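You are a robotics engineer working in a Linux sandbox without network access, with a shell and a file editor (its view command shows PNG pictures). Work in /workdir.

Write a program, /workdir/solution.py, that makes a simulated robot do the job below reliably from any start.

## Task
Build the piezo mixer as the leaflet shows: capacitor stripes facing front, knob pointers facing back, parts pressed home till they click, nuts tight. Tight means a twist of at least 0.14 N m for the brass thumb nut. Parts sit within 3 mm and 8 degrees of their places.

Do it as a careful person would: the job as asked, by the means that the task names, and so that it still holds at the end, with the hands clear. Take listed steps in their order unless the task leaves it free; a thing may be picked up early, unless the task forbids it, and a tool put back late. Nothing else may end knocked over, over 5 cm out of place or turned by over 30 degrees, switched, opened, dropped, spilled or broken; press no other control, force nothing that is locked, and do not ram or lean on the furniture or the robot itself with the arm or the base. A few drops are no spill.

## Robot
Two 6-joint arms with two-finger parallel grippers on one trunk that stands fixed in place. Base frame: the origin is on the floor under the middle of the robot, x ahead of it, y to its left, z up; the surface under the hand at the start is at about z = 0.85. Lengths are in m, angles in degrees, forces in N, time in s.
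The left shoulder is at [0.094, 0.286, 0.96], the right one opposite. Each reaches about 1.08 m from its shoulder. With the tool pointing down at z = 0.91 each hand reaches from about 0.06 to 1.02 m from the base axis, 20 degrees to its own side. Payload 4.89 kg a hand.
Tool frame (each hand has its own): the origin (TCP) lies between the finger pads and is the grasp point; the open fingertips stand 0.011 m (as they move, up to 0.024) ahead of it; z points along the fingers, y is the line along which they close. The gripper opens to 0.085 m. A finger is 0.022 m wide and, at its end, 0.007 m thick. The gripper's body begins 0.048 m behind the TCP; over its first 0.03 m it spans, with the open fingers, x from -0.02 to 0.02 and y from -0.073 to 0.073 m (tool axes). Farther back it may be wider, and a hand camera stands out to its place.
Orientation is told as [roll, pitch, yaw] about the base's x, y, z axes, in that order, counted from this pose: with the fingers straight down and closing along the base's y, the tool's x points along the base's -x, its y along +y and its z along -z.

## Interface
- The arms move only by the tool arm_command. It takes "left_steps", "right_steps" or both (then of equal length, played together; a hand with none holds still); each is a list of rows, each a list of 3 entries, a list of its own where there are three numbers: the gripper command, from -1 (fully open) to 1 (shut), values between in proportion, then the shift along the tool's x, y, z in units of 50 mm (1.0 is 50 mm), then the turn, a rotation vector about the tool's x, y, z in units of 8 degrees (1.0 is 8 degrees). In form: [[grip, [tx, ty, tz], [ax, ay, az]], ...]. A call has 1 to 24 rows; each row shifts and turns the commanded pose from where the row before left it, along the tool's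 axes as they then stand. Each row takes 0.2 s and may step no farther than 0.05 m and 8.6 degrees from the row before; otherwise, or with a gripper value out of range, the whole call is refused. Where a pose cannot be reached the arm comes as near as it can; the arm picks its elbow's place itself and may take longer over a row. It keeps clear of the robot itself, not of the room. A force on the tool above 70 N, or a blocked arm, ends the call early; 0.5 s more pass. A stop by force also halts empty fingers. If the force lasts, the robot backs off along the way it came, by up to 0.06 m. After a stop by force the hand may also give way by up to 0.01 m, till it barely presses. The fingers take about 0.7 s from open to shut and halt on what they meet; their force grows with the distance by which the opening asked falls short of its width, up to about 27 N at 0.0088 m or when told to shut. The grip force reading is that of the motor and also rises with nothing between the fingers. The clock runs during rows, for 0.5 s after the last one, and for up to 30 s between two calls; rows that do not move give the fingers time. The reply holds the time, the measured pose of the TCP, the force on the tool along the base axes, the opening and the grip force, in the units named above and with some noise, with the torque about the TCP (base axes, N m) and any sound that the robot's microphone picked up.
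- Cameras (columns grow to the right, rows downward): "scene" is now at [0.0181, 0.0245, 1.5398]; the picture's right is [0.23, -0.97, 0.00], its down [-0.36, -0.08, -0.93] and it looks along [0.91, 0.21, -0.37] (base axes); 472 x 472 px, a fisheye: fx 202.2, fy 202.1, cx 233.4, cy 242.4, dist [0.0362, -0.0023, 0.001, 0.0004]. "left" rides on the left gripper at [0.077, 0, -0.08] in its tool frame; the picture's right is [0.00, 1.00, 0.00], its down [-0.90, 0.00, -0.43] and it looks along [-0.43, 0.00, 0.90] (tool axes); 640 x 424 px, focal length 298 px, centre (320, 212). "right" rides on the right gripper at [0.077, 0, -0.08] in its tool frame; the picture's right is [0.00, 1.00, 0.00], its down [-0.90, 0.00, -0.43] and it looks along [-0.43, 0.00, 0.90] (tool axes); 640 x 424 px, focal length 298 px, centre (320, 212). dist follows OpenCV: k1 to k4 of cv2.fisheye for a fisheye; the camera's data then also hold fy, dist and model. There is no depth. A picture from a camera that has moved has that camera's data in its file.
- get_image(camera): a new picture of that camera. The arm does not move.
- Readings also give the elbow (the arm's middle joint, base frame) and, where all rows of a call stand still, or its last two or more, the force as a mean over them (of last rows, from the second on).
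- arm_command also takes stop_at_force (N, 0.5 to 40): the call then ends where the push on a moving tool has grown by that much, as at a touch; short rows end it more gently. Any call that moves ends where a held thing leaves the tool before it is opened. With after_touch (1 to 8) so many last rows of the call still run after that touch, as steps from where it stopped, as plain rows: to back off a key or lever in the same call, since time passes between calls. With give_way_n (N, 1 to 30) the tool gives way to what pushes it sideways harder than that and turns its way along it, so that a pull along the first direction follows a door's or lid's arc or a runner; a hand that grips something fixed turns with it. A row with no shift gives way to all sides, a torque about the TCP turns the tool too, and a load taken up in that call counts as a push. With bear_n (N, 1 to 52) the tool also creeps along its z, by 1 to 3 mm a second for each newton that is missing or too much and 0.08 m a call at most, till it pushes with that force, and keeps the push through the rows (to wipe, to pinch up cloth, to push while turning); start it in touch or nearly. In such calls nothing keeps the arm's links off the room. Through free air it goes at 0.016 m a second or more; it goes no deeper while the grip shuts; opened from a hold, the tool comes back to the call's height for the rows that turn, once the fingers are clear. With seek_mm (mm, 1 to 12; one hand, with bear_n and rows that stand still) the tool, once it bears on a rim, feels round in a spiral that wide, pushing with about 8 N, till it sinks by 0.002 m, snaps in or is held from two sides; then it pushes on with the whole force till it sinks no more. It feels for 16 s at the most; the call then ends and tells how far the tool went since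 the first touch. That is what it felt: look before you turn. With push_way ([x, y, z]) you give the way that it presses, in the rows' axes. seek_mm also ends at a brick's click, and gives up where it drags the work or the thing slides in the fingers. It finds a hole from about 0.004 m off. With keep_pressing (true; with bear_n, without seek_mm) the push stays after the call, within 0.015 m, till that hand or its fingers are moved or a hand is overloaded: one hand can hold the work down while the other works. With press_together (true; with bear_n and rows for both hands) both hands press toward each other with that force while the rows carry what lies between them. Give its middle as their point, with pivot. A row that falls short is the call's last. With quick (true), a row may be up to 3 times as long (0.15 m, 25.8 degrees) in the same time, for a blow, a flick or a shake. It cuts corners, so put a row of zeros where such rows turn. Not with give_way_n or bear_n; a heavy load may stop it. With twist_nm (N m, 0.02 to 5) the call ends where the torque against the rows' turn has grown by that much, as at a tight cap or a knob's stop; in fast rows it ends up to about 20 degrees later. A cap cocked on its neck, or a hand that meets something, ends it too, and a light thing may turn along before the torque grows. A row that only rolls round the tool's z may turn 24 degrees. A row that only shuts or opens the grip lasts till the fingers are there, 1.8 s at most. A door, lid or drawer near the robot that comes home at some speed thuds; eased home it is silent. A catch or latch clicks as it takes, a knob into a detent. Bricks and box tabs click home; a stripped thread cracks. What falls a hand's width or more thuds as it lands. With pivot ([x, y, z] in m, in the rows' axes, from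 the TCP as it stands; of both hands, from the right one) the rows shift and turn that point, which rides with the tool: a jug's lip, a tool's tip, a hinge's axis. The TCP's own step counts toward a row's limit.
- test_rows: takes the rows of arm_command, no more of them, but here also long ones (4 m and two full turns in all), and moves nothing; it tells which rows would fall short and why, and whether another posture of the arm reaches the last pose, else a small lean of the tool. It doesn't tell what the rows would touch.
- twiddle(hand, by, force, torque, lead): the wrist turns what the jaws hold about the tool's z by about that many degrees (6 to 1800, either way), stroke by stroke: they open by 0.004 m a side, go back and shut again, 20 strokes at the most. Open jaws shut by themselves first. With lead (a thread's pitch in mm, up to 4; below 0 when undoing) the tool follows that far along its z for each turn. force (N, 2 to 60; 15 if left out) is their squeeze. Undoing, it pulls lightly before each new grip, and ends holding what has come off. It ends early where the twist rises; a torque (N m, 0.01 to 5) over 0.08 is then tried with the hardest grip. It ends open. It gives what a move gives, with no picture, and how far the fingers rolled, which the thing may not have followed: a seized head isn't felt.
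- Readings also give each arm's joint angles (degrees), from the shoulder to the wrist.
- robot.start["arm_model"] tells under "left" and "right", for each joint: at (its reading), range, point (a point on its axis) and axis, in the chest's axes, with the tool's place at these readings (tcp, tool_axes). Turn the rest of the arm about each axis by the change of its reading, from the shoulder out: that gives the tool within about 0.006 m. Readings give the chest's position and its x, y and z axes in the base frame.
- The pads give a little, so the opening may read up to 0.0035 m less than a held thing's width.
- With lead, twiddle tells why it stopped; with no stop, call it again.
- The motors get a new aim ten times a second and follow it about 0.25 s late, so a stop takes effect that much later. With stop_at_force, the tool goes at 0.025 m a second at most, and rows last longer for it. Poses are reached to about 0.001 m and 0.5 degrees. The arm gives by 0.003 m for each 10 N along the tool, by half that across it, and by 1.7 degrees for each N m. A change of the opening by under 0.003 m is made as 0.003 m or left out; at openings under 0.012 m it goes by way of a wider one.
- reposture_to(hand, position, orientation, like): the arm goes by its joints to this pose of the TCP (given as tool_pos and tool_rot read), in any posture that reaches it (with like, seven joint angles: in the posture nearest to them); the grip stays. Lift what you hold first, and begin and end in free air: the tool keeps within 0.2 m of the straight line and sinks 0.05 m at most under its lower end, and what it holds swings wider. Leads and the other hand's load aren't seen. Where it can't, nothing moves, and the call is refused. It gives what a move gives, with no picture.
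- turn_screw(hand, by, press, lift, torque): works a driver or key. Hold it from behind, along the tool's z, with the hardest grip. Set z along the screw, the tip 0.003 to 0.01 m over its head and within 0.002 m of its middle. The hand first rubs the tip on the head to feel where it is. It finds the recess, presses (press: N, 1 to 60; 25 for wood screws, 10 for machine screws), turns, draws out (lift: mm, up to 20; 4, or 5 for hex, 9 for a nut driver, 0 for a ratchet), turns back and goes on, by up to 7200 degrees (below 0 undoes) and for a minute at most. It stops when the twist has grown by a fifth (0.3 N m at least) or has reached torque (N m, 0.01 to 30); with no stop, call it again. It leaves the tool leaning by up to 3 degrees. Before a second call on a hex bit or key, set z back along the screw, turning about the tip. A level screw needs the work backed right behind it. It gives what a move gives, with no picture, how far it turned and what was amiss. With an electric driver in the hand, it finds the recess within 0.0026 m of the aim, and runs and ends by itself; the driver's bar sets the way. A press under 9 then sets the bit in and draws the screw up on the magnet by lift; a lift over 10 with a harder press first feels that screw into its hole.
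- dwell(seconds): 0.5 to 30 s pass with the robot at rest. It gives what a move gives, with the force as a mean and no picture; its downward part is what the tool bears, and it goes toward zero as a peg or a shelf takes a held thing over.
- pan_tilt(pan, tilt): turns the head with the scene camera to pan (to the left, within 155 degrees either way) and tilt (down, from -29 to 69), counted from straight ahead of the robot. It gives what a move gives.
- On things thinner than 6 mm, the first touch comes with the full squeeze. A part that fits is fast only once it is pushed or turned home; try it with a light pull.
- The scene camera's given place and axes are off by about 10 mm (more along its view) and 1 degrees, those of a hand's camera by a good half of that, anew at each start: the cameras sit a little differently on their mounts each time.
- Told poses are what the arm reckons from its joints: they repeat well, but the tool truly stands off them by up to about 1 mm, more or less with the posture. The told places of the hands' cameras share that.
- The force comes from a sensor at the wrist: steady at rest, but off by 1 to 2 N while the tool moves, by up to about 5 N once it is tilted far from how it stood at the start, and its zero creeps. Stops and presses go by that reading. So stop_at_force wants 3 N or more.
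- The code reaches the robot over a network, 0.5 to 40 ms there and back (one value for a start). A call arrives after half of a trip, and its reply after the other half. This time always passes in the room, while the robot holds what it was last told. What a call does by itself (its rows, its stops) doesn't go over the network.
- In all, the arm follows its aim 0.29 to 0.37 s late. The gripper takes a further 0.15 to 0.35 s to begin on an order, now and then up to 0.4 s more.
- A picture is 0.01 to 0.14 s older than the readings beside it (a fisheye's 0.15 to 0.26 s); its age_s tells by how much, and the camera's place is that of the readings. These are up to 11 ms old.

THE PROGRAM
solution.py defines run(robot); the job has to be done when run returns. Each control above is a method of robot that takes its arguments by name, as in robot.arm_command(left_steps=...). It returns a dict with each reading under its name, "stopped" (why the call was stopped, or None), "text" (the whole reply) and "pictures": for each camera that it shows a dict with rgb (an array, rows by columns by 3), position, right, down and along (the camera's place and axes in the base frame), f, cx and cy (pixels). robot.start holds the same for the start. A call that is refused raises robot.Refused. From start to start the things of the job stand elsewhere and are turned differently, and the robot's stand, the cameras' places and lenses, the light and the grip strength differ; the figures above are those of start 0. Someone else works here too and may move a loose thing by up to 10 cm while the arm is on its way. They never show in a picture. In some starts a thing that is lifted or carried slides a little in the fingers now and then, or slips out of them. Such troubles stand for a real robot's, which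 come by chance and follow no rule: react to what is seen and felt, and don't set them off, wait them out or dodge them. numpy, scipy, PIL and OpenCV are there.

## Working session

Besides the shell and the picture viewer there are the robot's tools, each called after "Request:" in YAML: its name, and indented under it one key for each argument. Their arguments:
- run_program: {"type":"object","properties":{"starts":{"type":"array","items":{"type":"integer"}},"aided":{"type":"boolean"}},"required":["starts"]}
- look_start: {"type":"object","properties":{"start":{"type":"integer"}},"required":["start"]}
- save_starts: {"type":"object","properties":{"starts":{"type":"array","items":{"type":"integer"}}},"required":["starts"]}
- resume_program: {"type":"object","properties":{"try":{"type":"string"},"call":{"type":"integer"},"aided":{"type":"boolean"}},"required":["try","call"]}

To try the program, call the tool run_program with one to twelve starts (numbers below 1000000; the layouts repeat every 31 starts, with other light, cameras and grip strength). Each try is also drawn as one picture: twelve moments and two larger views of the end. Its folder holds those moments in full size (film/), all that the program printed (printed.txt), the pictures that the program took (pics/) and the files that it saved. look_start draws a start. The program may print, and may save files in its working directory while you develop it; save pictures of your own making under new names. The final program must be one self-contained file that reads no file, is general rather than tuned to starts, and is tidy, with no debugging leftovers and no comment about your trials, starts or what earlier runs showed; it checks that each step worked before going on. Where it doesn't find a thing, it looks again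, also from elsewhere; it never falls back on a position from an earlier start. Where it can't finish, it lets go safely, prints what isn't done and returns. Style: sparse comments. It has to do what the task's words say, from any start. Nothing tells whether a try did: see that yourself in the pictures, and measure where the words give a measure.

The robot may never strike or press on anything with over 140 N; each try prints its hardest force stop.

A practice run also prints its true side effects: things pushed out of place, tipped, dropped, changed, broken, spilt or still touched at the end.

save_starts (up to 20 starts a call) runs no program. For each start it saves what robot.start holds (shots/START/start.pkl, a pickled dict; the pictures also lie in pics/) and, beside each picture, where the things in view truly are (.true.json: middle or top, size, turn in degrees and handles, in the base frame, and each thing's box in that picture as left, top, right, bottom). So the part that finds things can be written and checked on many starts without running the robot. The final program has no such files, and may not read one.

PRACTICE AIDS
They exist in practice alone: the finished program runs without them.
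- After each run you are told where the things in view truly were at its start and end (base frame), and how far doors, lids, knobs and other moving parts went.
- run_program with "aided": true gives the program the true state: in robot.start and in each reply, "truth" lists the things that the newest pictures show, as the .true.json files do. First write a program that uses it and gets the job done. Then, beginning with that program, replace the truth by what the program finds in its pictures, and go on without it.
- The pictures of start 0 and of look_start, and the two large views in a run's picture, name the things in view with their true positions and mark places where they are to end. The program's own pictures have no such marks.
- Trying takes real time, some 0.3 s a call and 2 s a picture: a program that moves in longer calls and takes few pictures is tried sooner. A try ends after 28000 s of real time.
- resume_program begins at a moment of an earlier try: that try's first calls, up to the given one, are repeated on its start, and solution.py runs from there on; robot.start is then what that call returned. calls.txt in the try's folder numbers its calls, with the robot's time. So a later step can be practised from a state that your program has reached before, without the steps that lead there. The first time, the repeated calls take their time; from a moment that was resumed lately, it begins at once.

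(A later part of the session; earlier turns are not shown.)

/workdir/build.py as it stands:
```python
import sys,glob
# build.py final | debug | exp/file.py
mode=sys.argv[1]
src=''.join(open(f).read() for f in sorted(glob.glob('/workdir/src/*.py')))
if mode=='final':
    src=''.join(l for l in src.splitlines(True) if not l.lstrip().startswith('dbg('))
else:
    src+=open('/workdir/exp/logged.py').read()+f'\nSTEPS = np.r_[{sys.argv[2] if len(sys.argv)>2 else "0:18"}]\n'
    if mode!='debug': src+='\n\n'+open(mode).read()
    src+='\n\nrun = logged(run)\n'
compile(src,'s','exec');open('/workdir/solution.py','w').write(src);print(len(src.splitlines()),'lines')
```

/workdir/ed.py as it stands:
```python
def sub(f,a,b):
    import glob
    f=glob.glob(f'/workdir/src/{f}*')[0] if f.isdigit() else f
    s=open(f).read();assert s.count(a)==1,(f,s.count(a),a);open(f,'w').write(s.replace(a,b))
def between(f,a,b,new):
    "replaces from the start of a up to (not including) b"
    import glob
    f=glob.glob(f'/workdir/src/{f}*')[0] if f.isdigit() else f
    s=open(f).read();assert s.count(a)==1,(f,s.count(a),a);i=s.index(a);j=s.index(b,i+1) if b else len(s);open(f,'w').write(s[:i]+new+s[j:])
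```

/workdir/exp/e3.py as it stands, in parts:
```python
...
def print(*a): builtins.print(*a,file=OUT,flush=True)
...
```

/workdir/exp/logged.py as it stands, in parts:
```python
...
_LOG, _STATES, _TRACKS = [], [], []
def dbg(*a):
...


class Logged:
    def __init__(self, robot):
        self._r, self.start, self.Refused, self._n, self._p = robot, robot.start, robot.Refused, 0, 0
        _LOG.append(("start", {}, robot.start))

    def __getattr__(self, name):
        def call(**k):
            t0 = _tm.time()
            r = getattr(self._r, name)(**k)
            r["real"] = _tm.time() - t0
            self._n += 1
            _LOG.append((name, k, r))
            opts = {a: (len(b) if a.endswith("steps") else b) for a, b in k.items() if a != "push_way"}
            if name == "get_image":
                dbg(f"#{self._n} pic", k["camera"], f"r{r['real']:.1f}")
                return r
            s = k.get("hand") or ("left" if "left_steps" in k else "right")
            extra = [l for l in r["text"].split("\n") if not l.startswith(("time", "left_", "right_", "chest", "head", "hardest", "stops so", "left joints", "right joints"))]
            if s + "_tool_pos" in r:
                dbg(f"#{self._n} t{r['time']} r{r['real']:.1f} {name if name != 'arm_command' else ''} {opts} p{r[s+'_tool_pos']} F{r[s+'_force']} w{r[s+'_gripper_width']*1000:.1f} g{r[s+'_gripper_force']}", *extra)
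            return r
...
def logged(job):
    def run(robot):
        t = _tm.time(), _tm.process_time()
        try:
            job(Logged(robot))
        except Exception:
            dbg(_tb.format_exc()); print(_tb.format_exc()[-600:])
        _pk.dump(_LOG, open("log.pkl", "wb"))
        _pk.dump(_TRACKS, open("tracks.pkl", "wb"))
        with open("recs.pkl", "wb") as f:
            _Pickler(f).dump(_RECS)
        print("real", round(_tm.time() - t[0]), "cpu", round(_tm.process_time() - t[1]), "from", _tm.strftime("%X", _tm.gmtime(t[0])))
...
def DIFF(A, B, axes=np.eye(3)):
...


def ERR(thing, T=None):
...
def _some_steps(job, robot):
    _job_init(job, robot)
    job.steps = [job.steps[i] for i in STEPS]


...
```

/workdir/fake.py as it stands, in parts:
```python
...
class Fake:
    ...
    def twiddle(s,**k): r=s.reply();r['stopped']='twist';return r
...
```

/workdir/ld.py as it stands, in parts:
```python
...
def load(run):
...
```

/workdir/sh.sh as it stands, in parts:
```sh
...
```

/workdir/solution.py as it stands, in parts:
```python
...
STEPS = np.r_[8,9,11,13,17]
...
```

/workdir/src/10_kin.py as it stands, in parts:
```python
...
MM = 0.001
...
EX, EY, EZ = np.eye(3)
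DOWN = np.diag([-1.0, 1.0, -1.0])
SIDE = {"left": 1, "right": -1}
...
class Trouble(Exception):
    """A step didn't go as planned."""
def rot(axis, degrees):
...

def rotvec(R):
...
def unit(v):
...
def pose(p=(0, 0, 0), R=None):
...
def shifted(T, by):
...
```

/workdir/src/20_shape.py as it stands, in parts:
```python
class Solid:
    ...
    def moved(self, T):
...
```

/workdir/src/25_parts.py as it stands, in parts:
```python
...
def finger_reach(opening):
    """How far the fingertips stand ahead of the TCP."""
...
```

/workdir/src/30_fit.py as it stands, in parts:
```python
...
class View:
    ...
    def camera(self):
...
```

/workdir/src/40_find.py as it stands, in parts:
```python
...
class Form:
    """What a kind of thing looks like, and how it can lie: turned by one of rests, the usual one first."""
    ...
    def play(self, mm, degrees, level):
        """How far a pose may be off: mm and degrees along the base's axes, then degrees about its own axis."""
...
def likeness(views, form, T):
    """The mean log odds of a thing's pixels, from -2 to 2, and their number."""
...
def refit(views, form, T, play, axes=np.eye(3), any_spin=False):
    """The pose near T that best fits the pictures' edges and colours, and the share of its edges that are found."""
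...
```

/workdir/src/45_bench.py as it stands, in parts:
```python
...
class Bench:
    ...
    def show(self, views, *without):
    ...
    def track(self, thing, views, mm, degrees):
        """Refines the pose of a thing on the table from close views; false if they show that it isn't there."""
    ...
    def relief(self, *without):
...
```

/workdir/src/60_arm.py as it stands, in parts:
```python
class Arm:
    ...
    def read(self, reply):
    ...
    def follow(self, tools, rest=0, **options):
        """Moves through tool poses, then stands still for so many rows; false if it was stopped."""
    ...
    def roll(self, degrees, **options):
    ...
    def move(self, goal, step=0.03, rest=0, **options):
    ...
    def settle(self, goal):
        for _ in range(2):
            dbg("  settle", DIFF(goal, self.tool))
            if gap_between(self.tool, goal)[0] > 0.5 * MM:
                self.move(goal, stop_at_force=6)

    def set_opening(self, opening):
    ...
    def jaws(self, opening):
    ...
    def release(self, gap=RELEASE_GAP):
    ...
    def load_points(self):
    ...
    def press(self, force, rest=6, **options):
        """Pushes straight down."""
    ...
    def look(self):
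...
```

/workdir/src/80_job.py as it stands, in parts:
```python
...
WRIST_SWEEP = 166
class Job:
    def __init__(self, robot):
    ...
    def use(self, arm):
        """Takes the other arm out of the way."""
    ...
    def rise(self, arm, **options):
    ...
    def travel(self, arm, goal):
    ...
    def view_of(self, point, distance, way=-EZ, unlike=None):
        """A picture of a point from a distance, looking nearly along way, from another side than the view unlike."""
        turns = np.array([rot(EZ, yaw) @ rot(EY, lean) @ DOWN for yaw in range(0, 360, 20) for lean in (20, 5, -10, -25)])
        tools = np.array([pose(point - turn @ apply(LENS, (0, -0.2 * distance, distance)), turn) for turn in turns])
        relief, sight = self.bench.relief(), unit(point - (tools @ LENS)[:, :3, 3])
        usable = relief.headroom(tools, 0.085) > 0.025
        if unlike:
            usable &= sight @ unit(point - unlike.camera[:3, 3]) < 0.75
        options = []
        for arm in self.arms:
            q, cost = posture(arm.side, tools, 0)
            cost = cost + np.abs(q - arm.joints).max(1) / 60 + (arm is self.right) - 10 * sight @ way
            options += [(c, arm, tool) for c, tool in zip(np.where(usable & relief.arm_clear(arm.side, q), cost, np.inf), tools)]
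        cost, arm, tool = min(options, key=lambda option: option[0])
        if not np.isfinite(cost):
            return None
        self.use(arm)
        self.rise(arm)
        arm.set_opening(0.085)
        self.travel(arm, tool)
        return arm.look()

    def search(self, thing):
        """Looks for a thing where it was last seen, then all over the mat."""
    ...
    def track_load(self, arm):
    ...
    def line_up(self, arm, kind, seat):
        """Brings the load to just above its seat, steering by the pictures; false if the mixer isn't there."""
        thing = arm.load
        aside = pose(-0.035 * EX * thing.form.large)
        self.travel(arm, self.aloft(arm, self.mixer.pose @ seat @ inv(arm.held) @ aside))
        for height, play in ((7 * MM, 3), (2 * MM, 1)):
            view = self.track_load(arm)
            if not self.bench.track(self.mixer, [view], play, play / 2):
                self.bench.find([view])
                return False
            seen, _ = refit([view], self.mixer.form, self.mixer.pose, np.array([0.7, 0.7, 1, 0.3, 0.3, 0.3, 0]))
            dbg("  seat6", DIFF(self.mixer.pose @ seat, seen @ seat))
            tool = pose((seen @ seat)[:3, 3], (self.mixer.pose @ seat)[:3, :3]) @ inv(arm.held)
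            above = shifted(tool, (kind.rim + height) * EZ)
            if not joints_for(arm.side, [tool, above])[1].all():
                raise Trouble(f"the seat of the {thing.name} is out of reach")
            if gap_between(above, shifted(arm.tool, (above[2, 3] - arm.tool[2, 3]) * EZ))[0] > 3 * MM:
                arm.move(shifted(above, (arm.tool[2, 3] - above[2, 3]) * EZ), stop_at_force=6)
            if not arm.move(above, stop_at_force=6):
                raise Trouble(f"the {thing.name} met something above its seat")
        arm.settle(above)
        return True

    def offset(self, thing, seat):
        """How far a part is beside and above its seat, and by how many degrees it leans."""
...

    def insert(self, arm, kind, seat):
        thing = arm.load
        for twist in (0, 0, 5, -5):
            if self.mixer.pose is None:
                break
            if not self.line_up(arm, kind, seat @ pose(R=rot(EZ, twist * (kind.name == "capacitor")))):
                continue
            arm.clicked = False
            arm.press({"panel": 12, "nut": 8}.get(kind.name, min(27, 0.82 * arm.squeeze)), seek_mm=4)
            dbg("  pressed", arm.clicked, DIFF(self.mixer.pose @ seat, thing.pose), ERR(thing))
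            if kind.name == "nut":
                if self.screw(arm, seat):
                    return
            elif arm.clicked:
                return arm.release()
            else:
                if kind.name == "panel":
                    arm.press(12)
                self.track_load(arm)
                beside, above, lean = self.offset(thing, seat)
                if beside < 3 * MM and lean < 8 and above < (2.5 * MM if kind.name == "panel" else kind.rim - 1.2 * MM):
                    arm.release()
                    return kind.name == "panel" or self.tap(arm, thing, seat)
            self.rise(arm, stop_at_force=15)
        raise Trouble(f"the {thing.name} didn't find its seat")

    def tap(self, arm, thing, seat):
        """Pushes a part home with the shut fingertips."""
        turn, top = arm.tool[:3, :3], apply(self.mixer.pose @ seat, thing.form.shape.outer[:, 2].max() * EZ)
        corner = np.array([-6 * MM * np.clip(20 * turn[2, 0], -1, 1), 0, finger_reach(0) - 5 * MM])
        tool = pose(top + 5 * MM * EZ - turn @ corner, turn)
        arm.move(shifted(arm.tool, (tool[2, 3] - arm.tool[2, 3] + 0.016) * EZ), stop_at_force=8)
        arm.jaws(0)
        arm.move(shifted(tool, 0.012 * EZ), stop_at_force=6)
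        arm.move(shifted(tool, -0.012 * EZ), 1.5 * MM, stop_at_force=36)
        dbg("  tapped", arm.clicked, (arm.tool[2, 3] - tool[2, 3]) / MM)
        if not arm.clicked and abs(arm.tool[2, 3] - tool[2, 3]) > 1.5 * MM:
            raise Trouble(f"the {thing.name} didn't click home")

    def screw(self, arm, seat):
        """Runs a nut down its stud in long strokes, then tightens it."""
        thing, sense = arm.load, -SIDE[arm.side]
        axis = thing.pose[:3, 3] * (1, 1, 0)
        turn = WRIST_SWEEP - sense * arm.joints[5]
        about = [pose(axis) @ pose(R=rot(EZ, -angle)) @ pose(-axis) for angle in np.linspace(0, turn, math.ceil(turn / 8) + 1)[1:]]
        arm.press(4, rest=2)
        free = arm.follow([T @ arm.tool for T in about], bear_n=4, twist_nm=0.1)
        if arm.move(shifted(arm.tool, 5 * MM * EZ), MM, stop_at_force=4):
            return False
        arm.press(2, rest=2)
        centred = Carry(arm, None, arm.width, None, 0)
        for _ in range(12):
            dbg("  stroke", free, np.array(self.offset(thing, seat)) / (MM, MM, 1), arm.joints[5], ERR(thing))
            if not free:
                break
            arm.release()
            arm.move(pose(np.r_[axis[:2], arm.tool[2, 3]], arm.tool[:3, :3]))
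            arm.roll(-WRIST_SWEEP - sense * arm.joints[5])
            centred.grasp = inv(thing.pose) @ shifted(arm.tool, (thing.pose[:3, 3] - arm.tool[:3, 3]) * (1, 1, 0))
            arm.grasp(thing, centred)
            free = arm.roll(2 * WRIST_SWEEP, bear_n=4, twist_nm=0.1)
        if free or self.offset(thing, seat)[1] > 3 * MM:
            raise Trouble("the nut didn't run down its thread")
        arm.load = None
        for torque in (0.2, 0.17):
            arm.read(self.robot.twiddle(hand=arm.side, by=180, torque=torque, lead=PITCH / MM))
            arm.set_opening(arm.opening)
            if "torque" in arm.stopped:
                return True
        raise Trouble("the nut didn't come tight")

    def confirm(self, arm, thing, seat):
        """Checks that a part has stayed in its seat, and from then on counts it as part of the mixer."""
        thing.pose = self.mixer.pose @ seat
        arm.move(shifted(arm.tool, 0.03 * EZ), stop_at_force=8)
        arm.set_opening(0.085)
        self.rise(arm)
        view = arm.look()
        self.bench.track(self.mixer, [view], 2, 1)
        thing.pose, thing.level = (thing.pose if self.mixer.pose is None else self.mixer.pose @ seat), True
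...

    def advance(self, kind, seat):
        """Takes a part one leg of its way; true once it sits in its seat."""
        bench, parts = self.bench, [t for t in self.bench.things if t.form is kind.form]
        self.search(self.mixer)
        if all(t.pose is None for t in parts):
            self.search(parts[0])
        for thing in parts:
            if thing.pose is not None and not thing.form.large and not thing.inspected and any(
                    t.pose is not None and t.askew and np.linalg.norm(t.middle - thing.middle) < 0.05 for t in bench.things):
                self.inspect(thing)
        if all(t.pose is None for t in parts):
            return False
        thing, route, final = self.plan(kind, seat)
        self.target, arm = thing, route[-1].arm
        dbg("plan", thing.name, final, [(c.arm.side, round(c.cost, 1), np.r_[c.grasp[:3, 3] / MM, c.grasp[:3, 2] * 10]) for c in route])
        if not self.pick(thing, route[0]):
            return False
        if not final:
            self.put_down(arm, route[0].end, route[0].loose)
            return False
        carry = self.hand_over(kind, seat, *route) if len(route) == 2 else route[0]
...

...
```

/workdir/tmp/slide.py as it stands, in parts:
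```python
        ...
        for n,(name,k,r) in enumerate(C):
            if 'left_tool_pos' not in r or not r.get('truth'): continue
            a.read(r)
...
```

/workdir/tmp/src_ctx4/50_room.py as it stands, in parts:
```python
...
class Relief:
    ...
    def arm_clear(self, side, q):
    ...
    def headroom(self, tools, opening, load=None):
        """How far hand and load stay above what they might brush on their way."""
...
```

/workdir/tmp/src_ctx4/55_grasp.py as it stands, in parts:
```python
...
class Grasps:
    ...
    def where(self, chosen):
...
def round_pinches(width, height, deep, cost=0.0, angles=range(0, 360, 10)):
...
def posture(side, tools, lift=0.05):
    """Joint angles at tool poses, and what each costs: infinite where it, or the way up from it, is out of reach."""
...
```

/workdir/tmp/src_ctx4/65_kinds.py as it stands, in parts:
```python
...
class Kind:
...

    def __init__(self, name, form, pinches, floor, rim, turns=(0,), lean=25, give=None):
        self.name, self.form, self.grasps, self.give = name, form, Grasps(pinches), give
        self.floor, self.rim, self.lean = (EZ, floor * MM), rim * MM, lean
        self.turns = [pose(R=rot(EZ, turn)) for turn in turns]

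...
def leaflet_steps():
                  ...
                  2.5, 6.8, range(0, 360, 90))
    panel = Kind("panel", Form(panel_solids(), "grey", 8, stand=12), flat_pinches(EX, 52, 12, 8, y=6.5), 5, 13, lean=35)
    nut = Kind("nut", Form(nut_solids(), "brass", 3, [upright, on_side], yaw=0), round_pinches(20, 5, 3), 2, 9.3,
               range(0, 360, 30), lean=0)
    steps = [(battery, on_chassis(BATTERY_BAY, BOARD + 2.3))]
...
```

```bash
cd /workdir && python - <<'EOF'
from ed import *
between('80','    def insert(self','    def tap(self','''    def insert(self, arm, kind, seat):
        for attempt, twist in enumerate((0, 0, 5, -5)):
            self.search(self.mixer)
            if self.line_up(arm, kind, seat @ pose(R=rot(EZ, twist * (kind.name == "capacitor")))):
                if self.push(arm, kind, seat, feel=attempt > 0):
                    return
                self.rise(arm, stop_at_force=15)
        raise Trouble(f"the {kind.name} didn't find its seat")

    def push(self, arm, kind, seat, feel):
        """Presses a lined-up part home, feeling for the hole if it stops on the rim; true once it is in and let go."""
        thing, arm.clicked = arm.load, False
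        force = min(kind.force, 0.82 * arm.squeeze)
        arm.move(shifted(arm.tool, -(kind.rim + 4 * MM) * EZ), 2 * MM, stop_at_force=5)
        dbg("  touched", DIFF(self.mixer.pose @ seat, thing.pose))
        if self.offset(thing, seat)[1] > kind.rim - 2 * MM or feel and kind.name != "panel":
            arm.press(force, seek_mm=4)
        else:
            arm.press(force, rest=10)
        dbg("  pressed", arm.clicked, DIFF(self.mixer.pose @ seat, thing.pose), ERR(thing))
        if kind.name == "nut":
            return self.screw(arm, seat)
        if arm.clicked or kind.name == "panel" and self.offset(thing, seat)[1] < 2.5 * MM:
            arm.release()
            return True
        if kind.name == "panel" or not self.bench.track(self.mixer, [self.track_load(arm)], 3, 1.5):
            return False
        beside, above, lean = self.offset(thing, seat)
        if beside > 3 * MM or lean > 8 or above > kind.rim - 1.2 * MM:
            return False
        arm.release()
        self.tap(arm, thing, seat)
        return True

''')
between('80','    def screw(self','    def advance(self','''    def screw(self, arm, seat):
        """Starts a nut on its stud, runs it down in long strokes and tightens it; false if the thread didn't catch."""
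        sense, axis = -SIDE[arm.side], arm.load.pose[:3, 3] * (1, 1, 0)
        turn = WRIST_SWEEP - sense * arm.joints[5]
        angles = np.linspace(0, turn, math.ceil(turn / 8) + 1)[1:]
        arm.press(4, rest=2)
        arm.follow([pose(axis, rot(EZ, -angle)) @ pose(-axis) @ arm.tool for angle in angles], bear_n=4, twist_nm=0.1)
        if arm.move(shifted(arm.tool, 5 * MM * EZ), MM, stop_at_force=4):
            return False
        thing = arm.load
        arm.release()
        grip = axis + ((self.mixer.pose @ seat)[2, 3] + 4.7 * MM + finger_reach(arm.width)) * EZ
        for _ in range(12):
            arm.move(pose(grip, rot(EZ, rotvec(arm.tool[:3, :3] @ DOWN)[2]) @ DOWN))
            arm.roll(-WRIST_SWEEP - sense * arm.joints[5])
            arm.jaws(0)
            if abs(arm.opening - arm.width) > 3 * MM:
                raise Trouble("the fingers didn't close on the nut as expected")
            free = arm.roll(2 * WRIST_SWEEP, twist_nm=0.1)
            dbg("  stroke", free, arm.joints[5], ERR(thing, self.mixer.pose @ seat))
            if not free:
                arm.read(self.robot.twiddle(hand=arm.side, by=90, torque=0.2))
                arm.set_opening(arm.opening)
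                if "torque" in arm.stopped:
                    return True
            arm.release()
        raise Trouble("the nut didn't come tight")

    def confirm(self, arm, thing, seat):
        """Checks that a part has stayed in its seat, and from then on counts it as part of the mixer."""
        thing.pose, thing.level = self.mixer.pose @ seat, True
        arm.move(shifted(arm.tool, 0.03 * EZ), stop_at_force=8)
        arm.set_opening(0.085)
        self.rise(arm)
        view = arm.look()
        self.bench.show([view], thing)
        T, found = refit([view], thing.form, thing.pose, thing.form.play(2, 2, True))
        like, area = likeness([view], thing.form, T)
        dbg("  seated", thing.name, DIFF(thing.pose, T), f"f{found:.2f} l{like:.2f}", int(area), ERR(thing, T))
        if found + 0.2 * like < 0.25 and area > 300:
            raise Trouble(f"the {thing.name} isn't in its seat")
        self.bench.things.remove(thing)
        solids = self.mixer.form.shape.solids + [solid.moved(seat) for solid in thing.form.shape.solids]
        self.mixer.form = Form(solids, "grey" if any(s.paint == "grey" for s in solids) else "board", 9)
        self.bench.track(self.mixer, [view], 3, 1.5)

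''')
sub('65','def __init__(self, name, form, pinches, floor, rim, turns=(0,), lean=25, give=None):','def __init__(self, name, form, pinches, floor, rim, turns=(0,), lean=25, force=27, give=None):')
sub('65','self.floor, self.rim, self.lean = (EZ, floor * MM), rim * MM, lean','self.floor, self.rim, self.lean, self.force = (EZ, floor * MM), rim * MM, lean, force')
sub('65','5, 13, lean=35)','5, 13, lean=35, force=8)')
sub('65','range(0, 360, 30), lean=0)','range(0, 360, 30), lean=0, force=8)')
sub('65','round_pinches(20, 5, 3), 2, 9.3,','round_pinches(20, 5, 3), 2, 9,')
sub('80','''        self.use(arm)
        self.rise(arm)
        arm.set_opening(0.085)
        self.travel(arm, tool)''','''        self.use(arm)
        self.rise(arm)
        if not arm.load:
            arm.set_opening(0.085)
        self.travel(arm, tool)''')
sub('80','''        usable = relief.headroom(tools, 0.085) > 0.025
        if unlike:
            usable &= sight @ unit(point - unlike.camera[:3, 3]) < 0.75
        options = []
        for arm in self.arms:
            q, cost = posture(arm.side, tools, 0)
            cost = cost + np.abs(q - arm.joints).max(1) / 60 + (arm is self.right) - 10 * sight @ way
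            options += [(c, arm, tool) for c, tool in zip(np.where(usable & relief.arm_clear(arm.side, q), cost, np.inf), tools)]''','''        new = sight @ unit(point - unlike.camera[:3, 3]) < 0.75 if unlike else True
        options = []
        for arm in self.arms:
            q, cost = posture(arm.side, tools, 0)
            cost = cost + np.abs(q - arm.joints).max(1) / 60 + (arm is self.right) - 10 * sight @ way
            usable = new & relief.arm_clear(arm.side, q) & (relief.headroom(tools, 0.085, arm.load_points()) > 0.025)
            options += [(c, arm, tool) for c, tool in zip(np.where(usable, cost, np.inf), tools)]''')
sub('80','relief, sight = self.bench.relief(), unit','relief, sight = self.bench.relief(*(arm.load for arm in self.arms)), unit')
sub('80','''        for _ in range(2):
''','''        for _ in range(2):
''') if 0 else 0
sub('60','''            dbg("  settle", DIFF(goal, self.tool))
''','')
sub('80','''            dbg("  seat6", DIFF(self.mixer.pose @ seat, seen @ seat))
''','')
EOF
grep -n "rotvec(arm.tool\[:3, :3\] @ DOWN)" src/80_job.py; python build.py debug 8,9,11,13,17
```

```text
310:            arm.move(pose(grip, rot(EZ, rotvec(arm.tool[:3, :3] @ DOWN)[2]) @ DOWN))
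2038 lines
```

```bash
cd /workdir && cat > build.py <<'EOF'
import sys,glob,pickle,numpy as np
# build.py final | debug [start=steps ...]   (steps as np.r_ takes them; other starts do all)
mode=sys.argv[1]
src=''.join(open(f).read() for f in sorted(glob.glob('/workdir/src/*.py')))
if mode=='final':
    src=''.join(l for l in src.splitlines(True) if not l.lstrip().startswith('dbg('))
else:
    plans=[]
    for a in sys.argv[2:]:
        starts,steps=a.split('=')
        for s in starts.split(','):
            st=pickle.load(open(f'/workdir/shots/{int(s)%31}/start.pkl','rb'))
            plans.append(([float(x) for x in (*st['left_tool_pos'],*st['right_tool_pos'])],eval(f'np.r_[{steps}]').tolist()))
    src+=open('/workdir/exp/logged.py').read()+f'\nPLANS = {plans}\n\nrun = logged(run)\n'
compile(src,'s','exec');open('/workdir/solution.py','w').write(src);print(len(src.splitlines()),'lines')
EOF
python - <<'EOF'
from ed import *
sub('/workdir/exp/logged.py','''    job.steps = [job.steps[i] for i in STEPS]
''','''    key = np.r_[robot.start["left_tool_pos"], robot.start["right_tool_pos"]]
    steps = next((steps for at, steps in PLANS if np.abs(key - at).max() < 0.002), range(18))
    job.steps = [job.steps[i] for i in steps]
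    robot._limit = 200 + 100 * len(job.steps)
''')
sub('/workdir/exp/logged.py','''            s = k.get("hand")''','''            if r["time"] > self._limit:
                raise RuntimeError("out of time")
            s = k.get("hand")''')
sub('/workdir/exp/logged.py','''        _LOG.append(("start", {}, robot.start))''','''        self._limit = 1e9
        _LOG.append(("start", {}, robot.start))''')
sub('/workdir/exp/logged.py','print(_tb.format_exc()[-600:])','print(_tb.format_exc()[-200:])')
import pickle,numpy as np
P=np.array([[*(s:=pickle.load(open(f'shots/{i}/start.pkl','rb')))['left_tool_pos'],*s['right_tool_pos']] for i in range(31)]);D=np.abs(P[:,None]-P).max(2)+np.eye(31);print(D.min())
EOF
python build.py debug 4,5=8,9,11,13,17 6,8=1,3:6
```

```text
0.0304
2043 lines
```

Request:
run_program:
  starts: [4,5,6,8]
  aided: true

```text
start 4: the program ran to its end; ended at 402 s after 190 calls; force stops 0; side effects: none; picture: runs/012_start4/film.png
truly, at the start (base frame, m): mixer chassis middle [0.634, 0.27, 0.887], turned -151.0 degrees; mixer panel middle [0.891, 0.269, 0.872], turned -87.0 degrees; block battery middle [0.885, 0.585, 0.859], turned 75.0 degrees; purple capacitor middle [0.719, 0.568, 0.873], turned -90.0 degrees; purple capacitor middle [0.719, 0.472, 0.873], turned -90.0 degrees; orange output module middle [0.551, 0.449, 0.862], turned 9.0 degrees; red channel card middle [0.622, 0.466, 0.856], turned -104.0 degrees; yellow channel card middle [0.888, 0.439, 0.856], turned -156.0 degrees; green channel card middle [0.954, 0.45, 0.856], turned 66.0 degrees; blue channel card middle [0.723, 0.636, 0.856], turned -149.0 degrees; brass thumb nut middle [0.647, 0.089, 0.855], turned -118.0 degrees; brass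 thumb nut middle [0.725, 0.027, 0.855], turned -79.0 degrees; brass thumb nut middle [0.764, 0.1, 0.855], turned -102.0 degrees; brass thumb nut middle [0.646, 0.017, 0.855], turned 171.0 degrees; red level knob middle [0.775, 0.022, 0.858], turned -61.0 degrees; yellow level knob middle [0.862, 0.072, 0.858], turned -65.0 degrees
truly, at the end (base frame, m): mixer chassis middle [0.634, 0.271, 0.887], turned -152.0 degrees; mixer panel middle [0.634, 0.271, 0.92], turned -152.0 degrees; orange output module middle [0.551, 0.449, 0.862], turned 9.0 degrees; red channel card middle [0.622, 0.466, 0.856], turned -104.0 degrees; yellow channel card middle [0.888, 0.439, 0.856], turned -156.0 degrees; green channel card middle [0.954, 0.45, 0.856], turned 66.0 degrees; brass thumb nut middle [0.56, 0.161, 0.917], turned -21.0 degrees; brass thumb nut middle [0.725, 0.027, 0.855], turned -79.0 degrees; brass thumb nut middle [0.708, 0.381, 0.917], turned 101.0 degrees; brass thumb nut middle [0.646, 0.017, 0.855], turned 171.0 degrees; red level knob middle [0.683, 0.349, 0.921], turned -155.0 degrees; yellow level knob middle [0.862, 0.072, 0.858], turned -65.0 degrees; green level knob middle [0.722, 0.095, 0.858], turned 157.0 degrees; blue level knob middle [0.689, -0.061, 0.858], turned -17.0 degrees; large black knob middle [0.552, 0.267, 0.921], turned -147.0 degrees; sponge middle [0.7, -0.33, 0.866]
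truly, parts that move: middle left small parts cabinet drawer slides from 0 (shut) to 125 (open) mm: 0 at the start, 0 to 0 on the way, 0 at the end; bottom left small parts cabinet drawer slides from 0 (shut) to 125 (open) mm: 0 at the start, 0 to 0 on the way, 0 at the end; top left small parts cabinet drawer slides from 0 (shut) to 125 (open) mm: 0 at the start, 0 to 0 on the way, 0 at the end
real 715 cpu 65 from 21:02:18

start 5: the program ran to its end; ended at 424 s after 201 calls; force stops 0; side effects: none; picture: runs/012_start5/film.png
truly, at the start (base frame, m): mixer chassis middle [0.604, 0.165, 0.887], turned -54.0 degrees; mixer panel middle [0.845, 0.162, 0.872], turned -90.0 degrees; block battery middle [0.584, 0.557, 0.859], turned 26.0 degrees; purple capacitor middle [0.712, 0.457, 0.873], turned -93.0 degrees; purple capacitor middle [0.708, 0.361, 0.873], turned -93.0 degrees; orange output module middle [0.501, 0.358, 0.862], turned -16.0 degrees; red channel card middle [0.471, 0.469, 0.856], turned -74.0 degrees; yellow channel card middle [0.75, 0.553, 0.856], turned -139.0 degrees; green channel card middle [0.573, 0.372, 0.856], turned 95.0 degrees; blue channel card middle [0.894, 0.384, 0.856], turned 63.0 degrees; brass thumb nut middle [0.649, -0.013, 0.855], turned -86.0 degrees; brass thumb nut middle [0.588, -0.09, 0.855], turned -59.0 degrees; brass thumb nut middle [0.588, -0.024, 0.855], turned -70.0 degrees; brass thumb nut middle [0.706, -0.072, 0.855], turned 131.0 degrees; red level knob middle [0.756, -0.082, 0.858], turned -41.0 degrees; yellow level knob middle [0.828, -0.045, 0.858], turned -169.0 degrees
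truly, at the end (base frame, m): mixer chassis middle [0.602, 0.168, 0.887], turned -54.0 degrees; mixer panel middle [0.602, 0.168, 0.92], turned -54.0 degrees; block battery middle [0.584, 0.557, 0.859], turned 26.0 degrees; orange output module middle [0.501, 0.358, 0.862], turned -16.0 degrees; red channel card middle [0.471, 0.469, 0.856], turned -74.0 degrees; green channel card middle [0.573, 0.372, 0.856], turned 95.0 degrees; brass thumb nut middle [0.649, -0.013, 0.855], turned -86.0 degrees; brass thumb nut middle [0.483, 0.226, 0.917], turned 9.0 degrees; brass thumb nut middle [0.706, -0.072, 0.855], turned 131.0 degrees; red level knob middle [0.517, 0.205, 0.921], turned -48.0 degrees; blue level knob middle [0.668, -0.161, 0.858], turned -35.0 degrees; large black knob middle [0.616, 0.087, 0.921], turned -21.0 degrees; panel rest middle [0.845, 0.162, 0.856], turned -90.0 degrees; pink parts rack middle [0.746, 0.408, 0.857], turned -93.0 degrees; piezo mixer leaflet middle [1.039, 0.175, 0.983], turned -90.0 degrees
truly, parts that move: middle left small parts cabinet drawer slides from 0 (shut) to 125 (open) mm: 0 at the start, 0 to 0 on the way, 0 at the end; bottom left small parts cabinet drawer slides from 0 (shut) to 125 (open) mm: 0 at the start, 0 to 0 on the way, 0 at the end; top left small parts cabinet drawer slides from 0 (shut) to 125 (open) mm: 0 at the start, 0 to 0 on the way, 0 at the end
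Stopped: there is no free way for the arm. Not done: 
real 762 cpu 80 from 21:02:15

start 6: the program ran to its end; ended at 349 s after 191 calls; force stops 0; side effects: none; picture: runs/012_start6/film.png
truly, at the start (base frame, m): mixer chassis middle [0.516, 0.15, 0.887], turned -3.0 degrees; mixer panel middle [0.748, 0.175, 0.872], turned -90.0 degrees; block battery middle [0.632, 0.346, 0.859], turned -162.0 degrees; purple capacitor middle [0.462, 0.469, 0.873], turned -90.0 degrees; purple capacitor middle [0.463, 0.373, 0.873], turned -90.0 degrees; orange output module middle [0.607, 0.478, 0.862], turned 63.0 degrees; red channel card middle [0.605, 0.538, 0.856], turned -161.0 degrees; yellow channel card middle [0.743, 0.505, 0.856], turned 94.0 degrees; green channel card middle [0.727, 0.377, 0.856], turned -103.0 degrees; blue channel card middle [0.752, 0.436, 0.856], turned 85.0 degrees; brass thumb nut middle [0.506, -0.031, 0.855], turned -113.0 degrees; brass thumb nut middle [0.551, 0.001, 0.855], turned 115.0 degrees; brass thumb nut middle [0.592, -0.025, 0.855], turned -92.0 degrees; brass thumb nut middle [0.616, 0.017, 0.855], turned -105.0 degrees; red level knob middle [0.688, -0.1, 0.858], turned -63.0 degrees; yellow level knob middle [0.763, -0.036, 0.858], turned 28.0 degrees
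truly, at the end (base frame, m): mixer chassis middle [0.517, 0.15, 0.887], turned -4.0 degrees; mixer panel middle [0.748, 0.175, 0.872], turned -90.0 degrees; block battery middle [0.632, 0.346, 0.859], turned -162.0 degrees; purple capacitor middle [0.462, 0.469, 0.873], turned -90.0 degrees; orange output module middle [0.6, 0.157, 0.882], turned 86.0 degrees; red channel card middle [0.437, 0.156, 0.888], turned 177.0 degrees; yellow channel card middle [0.473, 0.154, 0.888], turned 177.0 degrees; brass thumb nut middle [0.506, -0.031, 0.855], turned -113.0 degrees; brass thumb nut middle [0.551, 0.001, 0.855], turned 115.0 degrees; brass thumb nut middle [0.592, -0.025, 0.855], turned -92.0 degrees; brass thumb nut middle [0.616, 0.017, 0.855], turned -105.0 degrees; red level knob middle [0.688, -0.1, 0.858], turned -63.0 degrees; green level knob middle [0.6, -0.069, 0.858], turned -121.0 degrees; sponge middle [0.55, -0.43, 0.866]; battery tester middle [0.56, -0.57, 0.861], turned -90.0 degrees; white battery cell middle [0.665, -0.358, 0.859], turned 0.0 degrees
real 582 cpu 66 from 21:02:18

start 8: the program ran to its end; ended at 336 s after 188 calls; force stops 0; side effects: none; picture: runs/012_start8/film.png
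truly, at the start (base frame, m): mixer chassis middle [0.72, 0.275, 0.887], turned -90.0 degrees; mixer panel middle [0.898, 0.275, 0.872], turned -90.0 degrees; block battery middle [0.858, 0.452, 0.859], turned -92.0 degrees; purple capacitor middle [0.719, 0.568, 0.873], turned -90.0 degrees; purple capacitor middle [0.719, 0.472, 0.873], turned -90.0 degrees; orange output module middle [0.851, 0.638, 0.862], turned -32.0 degrees; red channel card middle [0.583, 0.61, 0.856], turned 10.0 degrees; yellow channel card middle [0.543, 0.515, 0.856], turned -15.0 degrees; green channel card middle [0.568, 0.4, 0.856], turned -164.0 degrees; blue channel card middle [0.576, 0.288, 0.856], turned 62.0 degrees; brass thumb nut middle [0.638, 0.09, 0.855], turned -77.0 degrees; brass thumb nut middle [0.654, 0.048, 0.855], turned 125.0 degrees; brass thumb nut middle [0.77, 0.084, 0.855], turned -107.0 degrees; brass thumb nut middle [0.624, -0.005, 0.855], turned -77.0 degrees; red level knob middle [0.774, 0.019, 0.858], turned -30.0 degrees; yellow level knob middle [0.873, 0.092, 0.858], turned -176.0 degrees
truly, at the end (base frame, m): mixer chassis middle [0.719, 0.273, 0.887], turned -90.0 degrees; mixer panel middle [0.898, 0.275, 0.872], turned -90.0 degrees; purple capacitor middle [0.771, 0.265, 0.885], turned -90.0 degrees; orange output module middle [0.731, 0.191, 0.881], turned -90.0 degrees; red channel card middle [0.72, 0.353, 0.888], turned -90.0 degrees; yellow channel card middle [0.719, 0.317, 0.888], turned -91.0 degrees; green channel card middle [0.568, 0.4, 0.856], turned -164.0 degrees; blue channel card middle [0.576, 0.288, 0.856], turned 62.0 degrees; brass thumb nut middle [0.638, 0.09, 0.855], turned -77.0 degrees; brass thumb nut middle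 [0.654, 0.048, 0.855], turned 125.0 degrees; brass thumb nut middle [0.77, 0.084, 0.855], turned -107.0 degrees; brass thumb nut middle [0.624, -0.005, 0.855], turned -77.0 degrees; yellow level knob middle [0.873, 0.092, 0.858], turned -176.0 degrees; green level knob middle [0.722, 0.085, 0.858], turned -87.0 degrees; blue level knob middle [0.827, 0.054, 0.858], turned -47.0 degrees; sponge middle [0.7, -0.33, 0.866]
real 566 cpu 80 from 21:02:17
```

```bash
cd /workdir && cp -r src tmp/src_012 && W=140 ./sh.sh 012_start5 ===== 400 | grep -vE "held (nut|panel)|track (chassis|nut|panel)|^plan" | head -70
```

```text
===== panel cpu 62
#31 t73.1 {L: 9, sf: 5} p[0.6096, 0.1695, 0.9345] F[0.2, -0.4, -2.0] w54.1 g26.0 STOP@9
 touched [0.6 -0.1 1.1 0 0 -0.3]
 pressed False [0.7 -0.2 0.9 0 -0.2 -0.3] E[-0.5 -0.6 0 ] tilt 0/0 yaw -0.6
 seated panel [0.8 -0.1 1.1 0 -0.1 -0.2] f0.78 l1.76 130930 E[0.6 -0.4 0.3] tilt 0/0 yaw -0.6
===== nut cpu 66
found red card [470.5 468.2 855.8] [-10 0 0] True 1.7 E[-0.5 -0.8 -0.2] tilt 90/90 yaw 0.0
found nut [649 -14.4 855 ] [0 0 10] True 1.72 E[0 -1.4 0 ] tilt 0/0 yaw 0.0
 SLID nut [-0.7 0.3 1.1 0 0.9 0 ] f0.84 l1.62 E[-0.8 0.7 -0.5] tilt 1/0 yaw 0.0
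#59 t117.0 {L: 7, sf: 5} p[0.4872, 0.2237, 0.9428] F[-0.6, -0.4, 0.8] w20.5 g26.3 STOP@6
 touched [0.6 -0.2 4.9 0 0 -0.2]
 pressed False [0.6 -0.2 4.9 0 0 -0.2] E[-1.1 0.6 -1.4] tilt 0/0 yaw 0.0
#64 t131.8 {L: 6, sf: 4} p[0.4874, 0.2243, 0.9418] F[1.6, -3.1, 0.0] w20.1 g26.2 STOP@5
 stroke True -166.3 E[-1.7 0.8 -4.3] tilt 0/0 yaw 0.0
 stroke True -166.2 E[-0.7 0.8 -4.3] tilt 0/0 yaw 0.0
 stroke True -165.7 E[-0.7 0.8 -3.3] tilt 0/0 yaw 0.0
 stroke True -166.1 E[-0.7 0.8 -2.3] tilt 0/0 yaw 0.0
 stroke True -166.1 E[-0.7 0.8 -1.3] tilt 0/0 yaw 0.0
#94 t198.8 {L: 14, 'twist_nm': 0.1} p[0.4851, 0.2246, 0.9394] F[-0.7, 0.2, -0.8] w20.1 g25.6 the torque grew by the amount asked
 stroke False -82.5 E[-0.7 0.8 -1.3] tilt 0/0 yaw 0.0
#95 t210.9twiddle {'hand': 'left', 'by': 90, 'torque': 0.2} p[0.4851, 0.2246, 0.9394] F[0.1, -0.1, -0.5] w31.4 g0.2 fingers rolled: 0.0 stro
 seated nut [-0.3 -1.1 0 0 0 0 ] f0.83 l1.47 1385 E[-1 -0.3 -1.3] tilt 0/0 yaw 0.0
===== nut cpu 70
 SLID nut [1.2 -0.7 1.6 0 -1.9 0 ] f0.74 l1.17 E[-1.2 1.7 -1.8] tilt 2/1 yaw 0.0
 SLID nut [0.9 -0.4 -0.9 0 0.7 0 ] f0.85 l1.09 E[0.1 1.8 -0.8] tilt 1/2 yaw 0.0
#114 t241.9 {R: 7, sf: 5} p[0.7192, 0.1075, 0.9433] F[0.2, 0.0, 1.7] w20.1 g25.3 STOP@6
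 touched [0.3 -0.3 5 -0.2 0.1 0 ]
 pressed False [0.3 -0.3 5 -0.2 -0.2 0 ] E[-0.4 1.6 -1.3] tilt 0/0 yaw 0.0
#119 t257.3 {R: 6, sf: 4} p[0.7201, 0.1058, 0.9424] F[0.4, 0.2, -0.9] w20.1 g25.7 STOP@6
 stroke True 166.2 E[-1.7 -0.1 -4.3] tilt 0/0 yaw 0.0
 stroke True 166.2 E[-0.7 1.9 -4.3] tilt 0/0 yaw 0.0
 stroke True 166.3 E[-0.7 1.9 -3.3] tilt 0/0 yaw 0.0
 stroke True 165.7 E[-0.7 1.9 -2.3] tilt 0/0 yaw 0.0
 stroke True 166.2 E[0.3 -1.1 -1.3] tilt 0/0 yaw 0.0
#149 t323.7 {R: 14, 'twist_nm': 0.1} p[0.7212, 0.1098, 0.9393] F[2.1, -1.7, 1.3] w20.1 g25.4 the torque grew by the amount asked
 stroke False 64.1 E[0.3 -1.1 -1.3] tilt 0/0 yaw 0.0
#150 t336.0twiddle {'hand': 'right', 'by': 90, 'torque': 0.2} p[0.7211, 0.1099, 0.9393] F[-0.2, 0.0, 0.4] w31.4 g0.0 fingers rolled: 7.0 str
 seated nut [1.8 1.6 0 0 0 0 ] f0.82 l1.58 1521 E[2.1 1.5 -1.3] tilt 0/0 yaw 0.0
===== red knob cpu 73
 track red knob [-3.3 -2.8 0 0 0 -32.2] f0.73 l1.86 823 E[-0.8 0.5 0.2] tilt 0/0 yaw -4.6
 track red knob [0.5 -1 0 0 0 1.6] f0.76 l1.88 817 E[-0.3 -0.5 0.2] tilt 0/0 yaw -3.0
 track red knob [-0.5 1.4 0 0 0 -4.9] f0.67 l1.82 1506 E[-0.7 0.9 0.2] tilt 0/0 yaw -7.9
 held red knob [0 -0.5 0 0 0 0 ] f0.53 l1.36 E[-0.7 0.9 0.2] tilt 0/0 yaw -7.9
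 SLID red knob [1.2 -0.8 -1.3 0 0.2 0.3] f0.63 l1.22 E[-1.8 1.6 1.5] tilt 0/0 yaw -8.2
 held red knob [0.2 0.2 0 0 0 0 ] f0.51 l0.64 E[-1.9 1.7 1.1] tilt 0/0 yaw -8.0
 SLID red knob [-2.6 0.2 2.9 0 -1.8 4.2] f0.68 l0.79 E[-0.3 -0.3 -1.7] tilt 2/0 yaw -12.2
 held red knob [-0.1 -0.3 0 0 0 0 ] f0.69 l0.94 E[-0.6 -0.2 -1.2] tilt 0/1 yaw -12.2
#171 t369.5 {L: 8, sf: 5} p[0.5171, 0.206, 0.9415] F[0.4, 0.3, 0.8] w19.5 g26.0 STOP@8
 touched [-0.2 0.1 1.6 0.2 0.5 -0.1]
#172 t372.2 {L: 10, 'bear_n': 20.992} p[0.5171, 0.2055, 0.9379] F[-2.9, 1.5, 19.4] w19.1 g25.3 heard: snap
 pressed True [-0.1 -0.4 -2 0.2 0.2 -0.1] E[0.3 -0.7 -4 ] tilt 0/0 yaw -6.2
 seated red knob [0.3 -0.2 0 0 0 1.1] f0.71 l1.21 1552 E[0.7 -0.6 -2 ] tilt 0/0 yaw -5.0
===== black knob cpu 77
 track black knob [0.3 -1.7 0 0 0 -5.2] f0.78 l1.93 1632 E[1.9 1.7 0.2] tilt 0/0 yaw 0.1
 track black knob [-0.2 0 0 0 0 0.9] f0.76 l1.92 2803 E[1.7 1.6 0.2] tilt 0/0 yaw 1.0
 held black knob [0.3 0.4 0 0 0 0 ] f0.64 l1.87 E[1.5 1.3 0.1] tilt 0/0 yaw 0.1
 SLID black knob [1.6 0.7 -1.4 0.2 0.6 0.9] f0.77 l1.85 E[0 1.6 1.3] tilt 1/0 yaw -0.7
 held black knob [-0.1 -0.1 0 0 0 0 ] f0.32 l1.37 E[0.3 -0.5 0.9] tilt 0/1 yaw -0.3
 held black knob [0.6 -0.5 0.1 0 0 0 ] f0.47 l1.27 E[1.5 0.5 0.7] tilt 0/1 yaw -0.9
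 SLID black knob [1 -1.2 0.3 33.3 0 176 ] f0.65 l1.45 E[1.5 0.9 0.4] tilt 1/1 yaw 180.0
#197 t414.1 {R: 8, sf: 5} p[0.617, 0.0924, 0.9531] F[0.9, 0.5, 2.2] w28.1 g26.2 STOP@6
 touched [-0.9 3 13.8 -1 -1.3 -148.6]
#198 t420.3 {R: 6, 'bear_n': 21.073999999999998, 'seek_mm': 4} p[0.6184, 0.0884, 0.9378] F[1.7, 0.2, 2.8] w28.1 g26.0 went: [0.0012, -0.0041
 pressed True [0.5 -0.9 -1.5 -0.9 -1.1 -148.5] E[1.2 1 -3.5] tilt 1/0 yaw 178.6
 seated black knob [-1 -1.3 0 0 0 0.5] f0.59 l0.98 3028 E[0 0.8 -2 ] tilt 0/0 yaw -32.4
```

```bash
cd /workdir && W=140 ./sh.sh 012_start6 ===== 400 | grep -vE "track (chassis|cap|module|red|yellow)" | head -60
```

```text
===== cap cpu 49
plan cap True [('left', (0.3), ([0 , 0 , 29.3, 0 , 0 , -10 ]))]
 held cap [0.1 -0.7 0 0 0 0 ] f0.60 l1.23 E[-0.1 -0.2 -0.1] tilt 0/1 yaw -0.1
 held cap [0.6 0.4 0.1 0 0 0 ] f0.68 l1.15 E[0.2 -0.3 -0.5] tilt 0/0 yaw -0.4
 held cap [0.1 0.1 0 0 0 0 ] f0.68 l0.71 E[0.1 -0.2 -0.9] tilt 0/0 yaw -0.5
#28 t68.3 {L: 6, sf: 5} p[0.5271, 0.2023, 0.911] F[-0.2, -0.3, 1.8] w21.6 g42.6 STOP@4
 touched [0.2 -0.5 7.3 0 -0.1 -0.4]
#29 t74.5 {L: 6, 'bear_n': 27, 'seek_mm': 4} p[0.527, 0.2022, 0.9051] F[-1.0, -0.1, 2.8] w21.6 g43.4 went: [0.0, -0.0001, -0.0055] heard: sn
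 pressed True [0 -0.7 1.4 -0.3 0.1 -0.3] E[0.2 -0.9 -0.3] tilt 0/0 yaw 0.1
 seated cap [0.2 0.2 0 0 0 -1 ] f0.70 l0.17 2253 E[0.3 0 -1.7] tilt 0/0 yaw -0.6
===== module cpu 52
plan module True [('left', (2.1), ([0 , -4.1, 28.4, 0 , 2.6, -9.7]))]
 held module [-0.3 0 0 0 0 0 ] f0.47 l1.90 E[-0.5 -0.7 -0.3] tilt 0/1 yaw -0.5
 held module [0.1 -0.1 0 0 0 0 ] f0.54 l1.70 E[0.3 -0.3 -0.2] tilt 0/1 yaw -0.5
 SLID module [-0.1 -0.2 1.4 0 2.4 -0.1] f0.75 l1.82 E[0.4 0.4 -1.4] tilt 2/1 yaw -0.4
 held module [-0.2 0 0 0 0 -0.1] f0.74 l1.77 E[-0.1 0.4 -1.2] tilt 0/3 yaw 0.2
#48 t101.5 {L: 6, sf: 5} p[0.5983, 0.1514, 0.9101] F[-0.9, 0.1, 0.4] w28.1 g42.8 STOP@5
 touched [0.3 -0.3 6.7 -0.2 0.3 0.4]
#49 t111.4 {L: 6, 'bear_n': 27, 'seek_mm': 4} p[0.5995, 0.1508, 0.9051] F[-3.2, -0.4, -0.4] w28.1 g43.2 went: [0.0015, -0.0004, -0.0047] hea
 pressed True [1.1 -0.4 1.8 0.8 1.1 0.2] E[0.6 0 -1.3] tilt 1/3 yaw 0.4
 seated module [2.2 1 0 0 0 -0.4] f0.81 l1.93 2891 E[1.6 1.5 -3 ] tilt 0/3 yaw -0.1
===== red card cpu 55
plan red card False [('left', (4.7), ([-21.5, -9.2, 10 , 8.2, 5.7, -0.1]))]
#64 t140.4 {L: 13, sf: 4} p[0.4164, 0.0111, 0.8768] F[-0.9, -1.3, 0.2] w35.5 g42.9 STOP@9
found red card [421 20.7 855.8] [-10 0 0] True 1.63 E[0 -0.3 -0.2] tilt 90/90 yaw -0.7
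plan red card True [('left', (1.1), ([-19.9, 0 , 16.3, 10 , 0 , -0.9])), ('right', (5.9), ([0 , 0 , 36.5, 0 , 0 , -10 ]))]
 held red card [0.3 0.1 0 0 0 0 ] f0.49 l1.46 E[1 -1.9 -2.2] tilt 90/92 yaw -64.5
 SLID red card [0.2 0.1 1.5 0 -2.2 0 ] f0.57 l1.36 E[1 -1.9 -3.3] tilt 88/92 yaw -64.5
 held red card [0.1 0.1 0 0 0 0 ] f0.42 l0.92 E[-1.1 -3.3 -0.9] tilt 40/44 yaw 6.1
 offered [0.1 1.5 1 0 0 0 ] f0.28 l0.78 E[-1 -1.9 0.1] tilt 40/44 yaw 6.1
TROUBLE the red card can't be taken over as it is held
#87 t177.9 {L: 13, sf: 4} p[0.4202, 0.0327, 0.885] F[1.7, -2.2, 0.3] w37.2 g42.9 STOP@10
found red card [423.5 19 855.8] [-10 0 -0] True 1.18 E[-0.5 -1 -0.2] tilt 90/90 yaw 19.0
found red card [423.6 18.7 855.8] [-10 0 -0] True 1.2 E[-0.4 -1.3 -0.2] tilt 90/90 yaw 19.7
plan red card True [('left', (0.6), ([-19.1, 0 , 15 , 10 , 0 , 0 ])), ('right', (6.8), ([0 , 0 , 36.5, 0 , 0 , -10 ]))]
 held red card [-0.2 -0.1 0 0 0 0 ] f0.51 l1.18 E[0.1 -0.4 -0.2] tilt 90/90 yaw -48.9
 held red card [1 -0.1 0.1 0 0 0 ] f0.47 l0.69 E[0 0 -0.4] tilt 45/45 yaw -0.0
 SLID red card [-0.1 0 2.3 0 -2.4 0 ] f0.56 l0.80 E[0.1 -2 -1 ] tilt 43/45 yaw -0.0
 offered [-0.6 1.2 1.5 0 0 0 ] f0.56 l0.82 E[-0.5 -0.8 0.5] tilt 43/45 yaw -0.0
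 offered [-0.2 -0.1 0.1 0 0 0 ] f0.52 l0.78 E[-0.7 -1 0.6] tilt 43/45 yaw -0.1
 held red card [0.1 0.4 0 0 0 0.1] f0.42 l0.79 E[-0.8 -1 0.6] tilt 43/44 yaw -0.1
 held red card [-0.1 0.1 0 0 0 0.1] f0.46 l0.56 E[-0.3 -1 0.9] tilt 0/1 yaw -0.1
 held red card [-0.1 0.1 0 0 0 0 ] f0.52 l0.47 E[-0.4 -0.8 1.4] tilt 0/1 yaw -0.5
#130 t242.2 {R: 5, sf: 5} p[0.4377, 0.1568, 0.9213] F[-0.9, 0.3, 1.6] w12.0 g43.3 STOP@3
 touched [0.4 -0.2 7.8 0.1 -0.1 -0.4]
#131 t249.6 {R: 6, 'bear_n': 27, 'seek_mm': 4} p[0.4373, 0.1553, 0.9155] F[0.4, 0.4, 1.6] w12.0 g42.7 went: [-0.0003, -0.0016, -0.0062] hear
 pressed True [0 -1.5 2 0.5 -0.1 0.4] E[-0.2 -0.6 0.9] tilt 0/1 yaw -0.2
 seated red card [-0.4 0.2 0 0 0 0.3] f0.56 l0.60 2508 E[-0.5 1.2 -1.1] tilt 0/0 yaw -0.3
===== yellow card cpu 62
plan yellow card False [('left', (3.3), ([-21.6, 0 , 21.3, 9.1, 0 , -4.2]))]
 held yellow card [1.1 -0.1 0.1 0 0 0 ] f0.58 l1.70 E[0 0.4 0.1] tilt 90/90 yaw 60.6
 held yellow card [0.4 0.2 0.1 0 0 0 ] f0.55 l1.59 E[0.3 0.2 0.8] tilt 90/90 yaw -56.8
 SLID yellow card [-0.8 0.3 0.9 0 -4.4 0 ] f0.66 l1.70 E[-0.3 -0.2 0.3] tilt 86/90 yaw -56.8
#149 t283.4 {L: 12, sf: 4} p[0.4075, 0.0129, 0.8775] F[-1.0, -0.9, 0.5] w40.0 g42.9 STOP@8
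found yellow card [419.1 18.8 855.8] [-10 0 0] True 1.85 E[0.1 -1.2 -0.2] tilt 90/90 yaw -0.3
plan yellow card True [('left', (0.5), ([-19.1, 0 , 15 , 10 , 0 , 0 ])), ('right', (6.7), ([0 , 0 , 36.5, 0 , 0 , -10 ]))]
 held yellow card [0.6 0.1 0.1 0 0 0 ] f0.45 l1.29 E[0.2 -0.7 -0.3] tilt 90/90 yaw 24.9
 SLID yellow card [1 0.1 1.2 0 -3 -0.1] f0.54 l1.29 E[0.5 -0.4 -0.9] tilt 87/90 yaw 25.0
 held yellow card [0.7 -0.2 0.1 0 0 0 ] f0.51 l0.80 E[0.2 0.1 -0.1] tilt 45/48 yaw 0.7
 SLID yellow card [-0.5 0 2.1 0 -0.6 0 ] f0.59 l0.91 E[0.4 -2.1 -0.8] tilt 44/48 yaw 0.7
```

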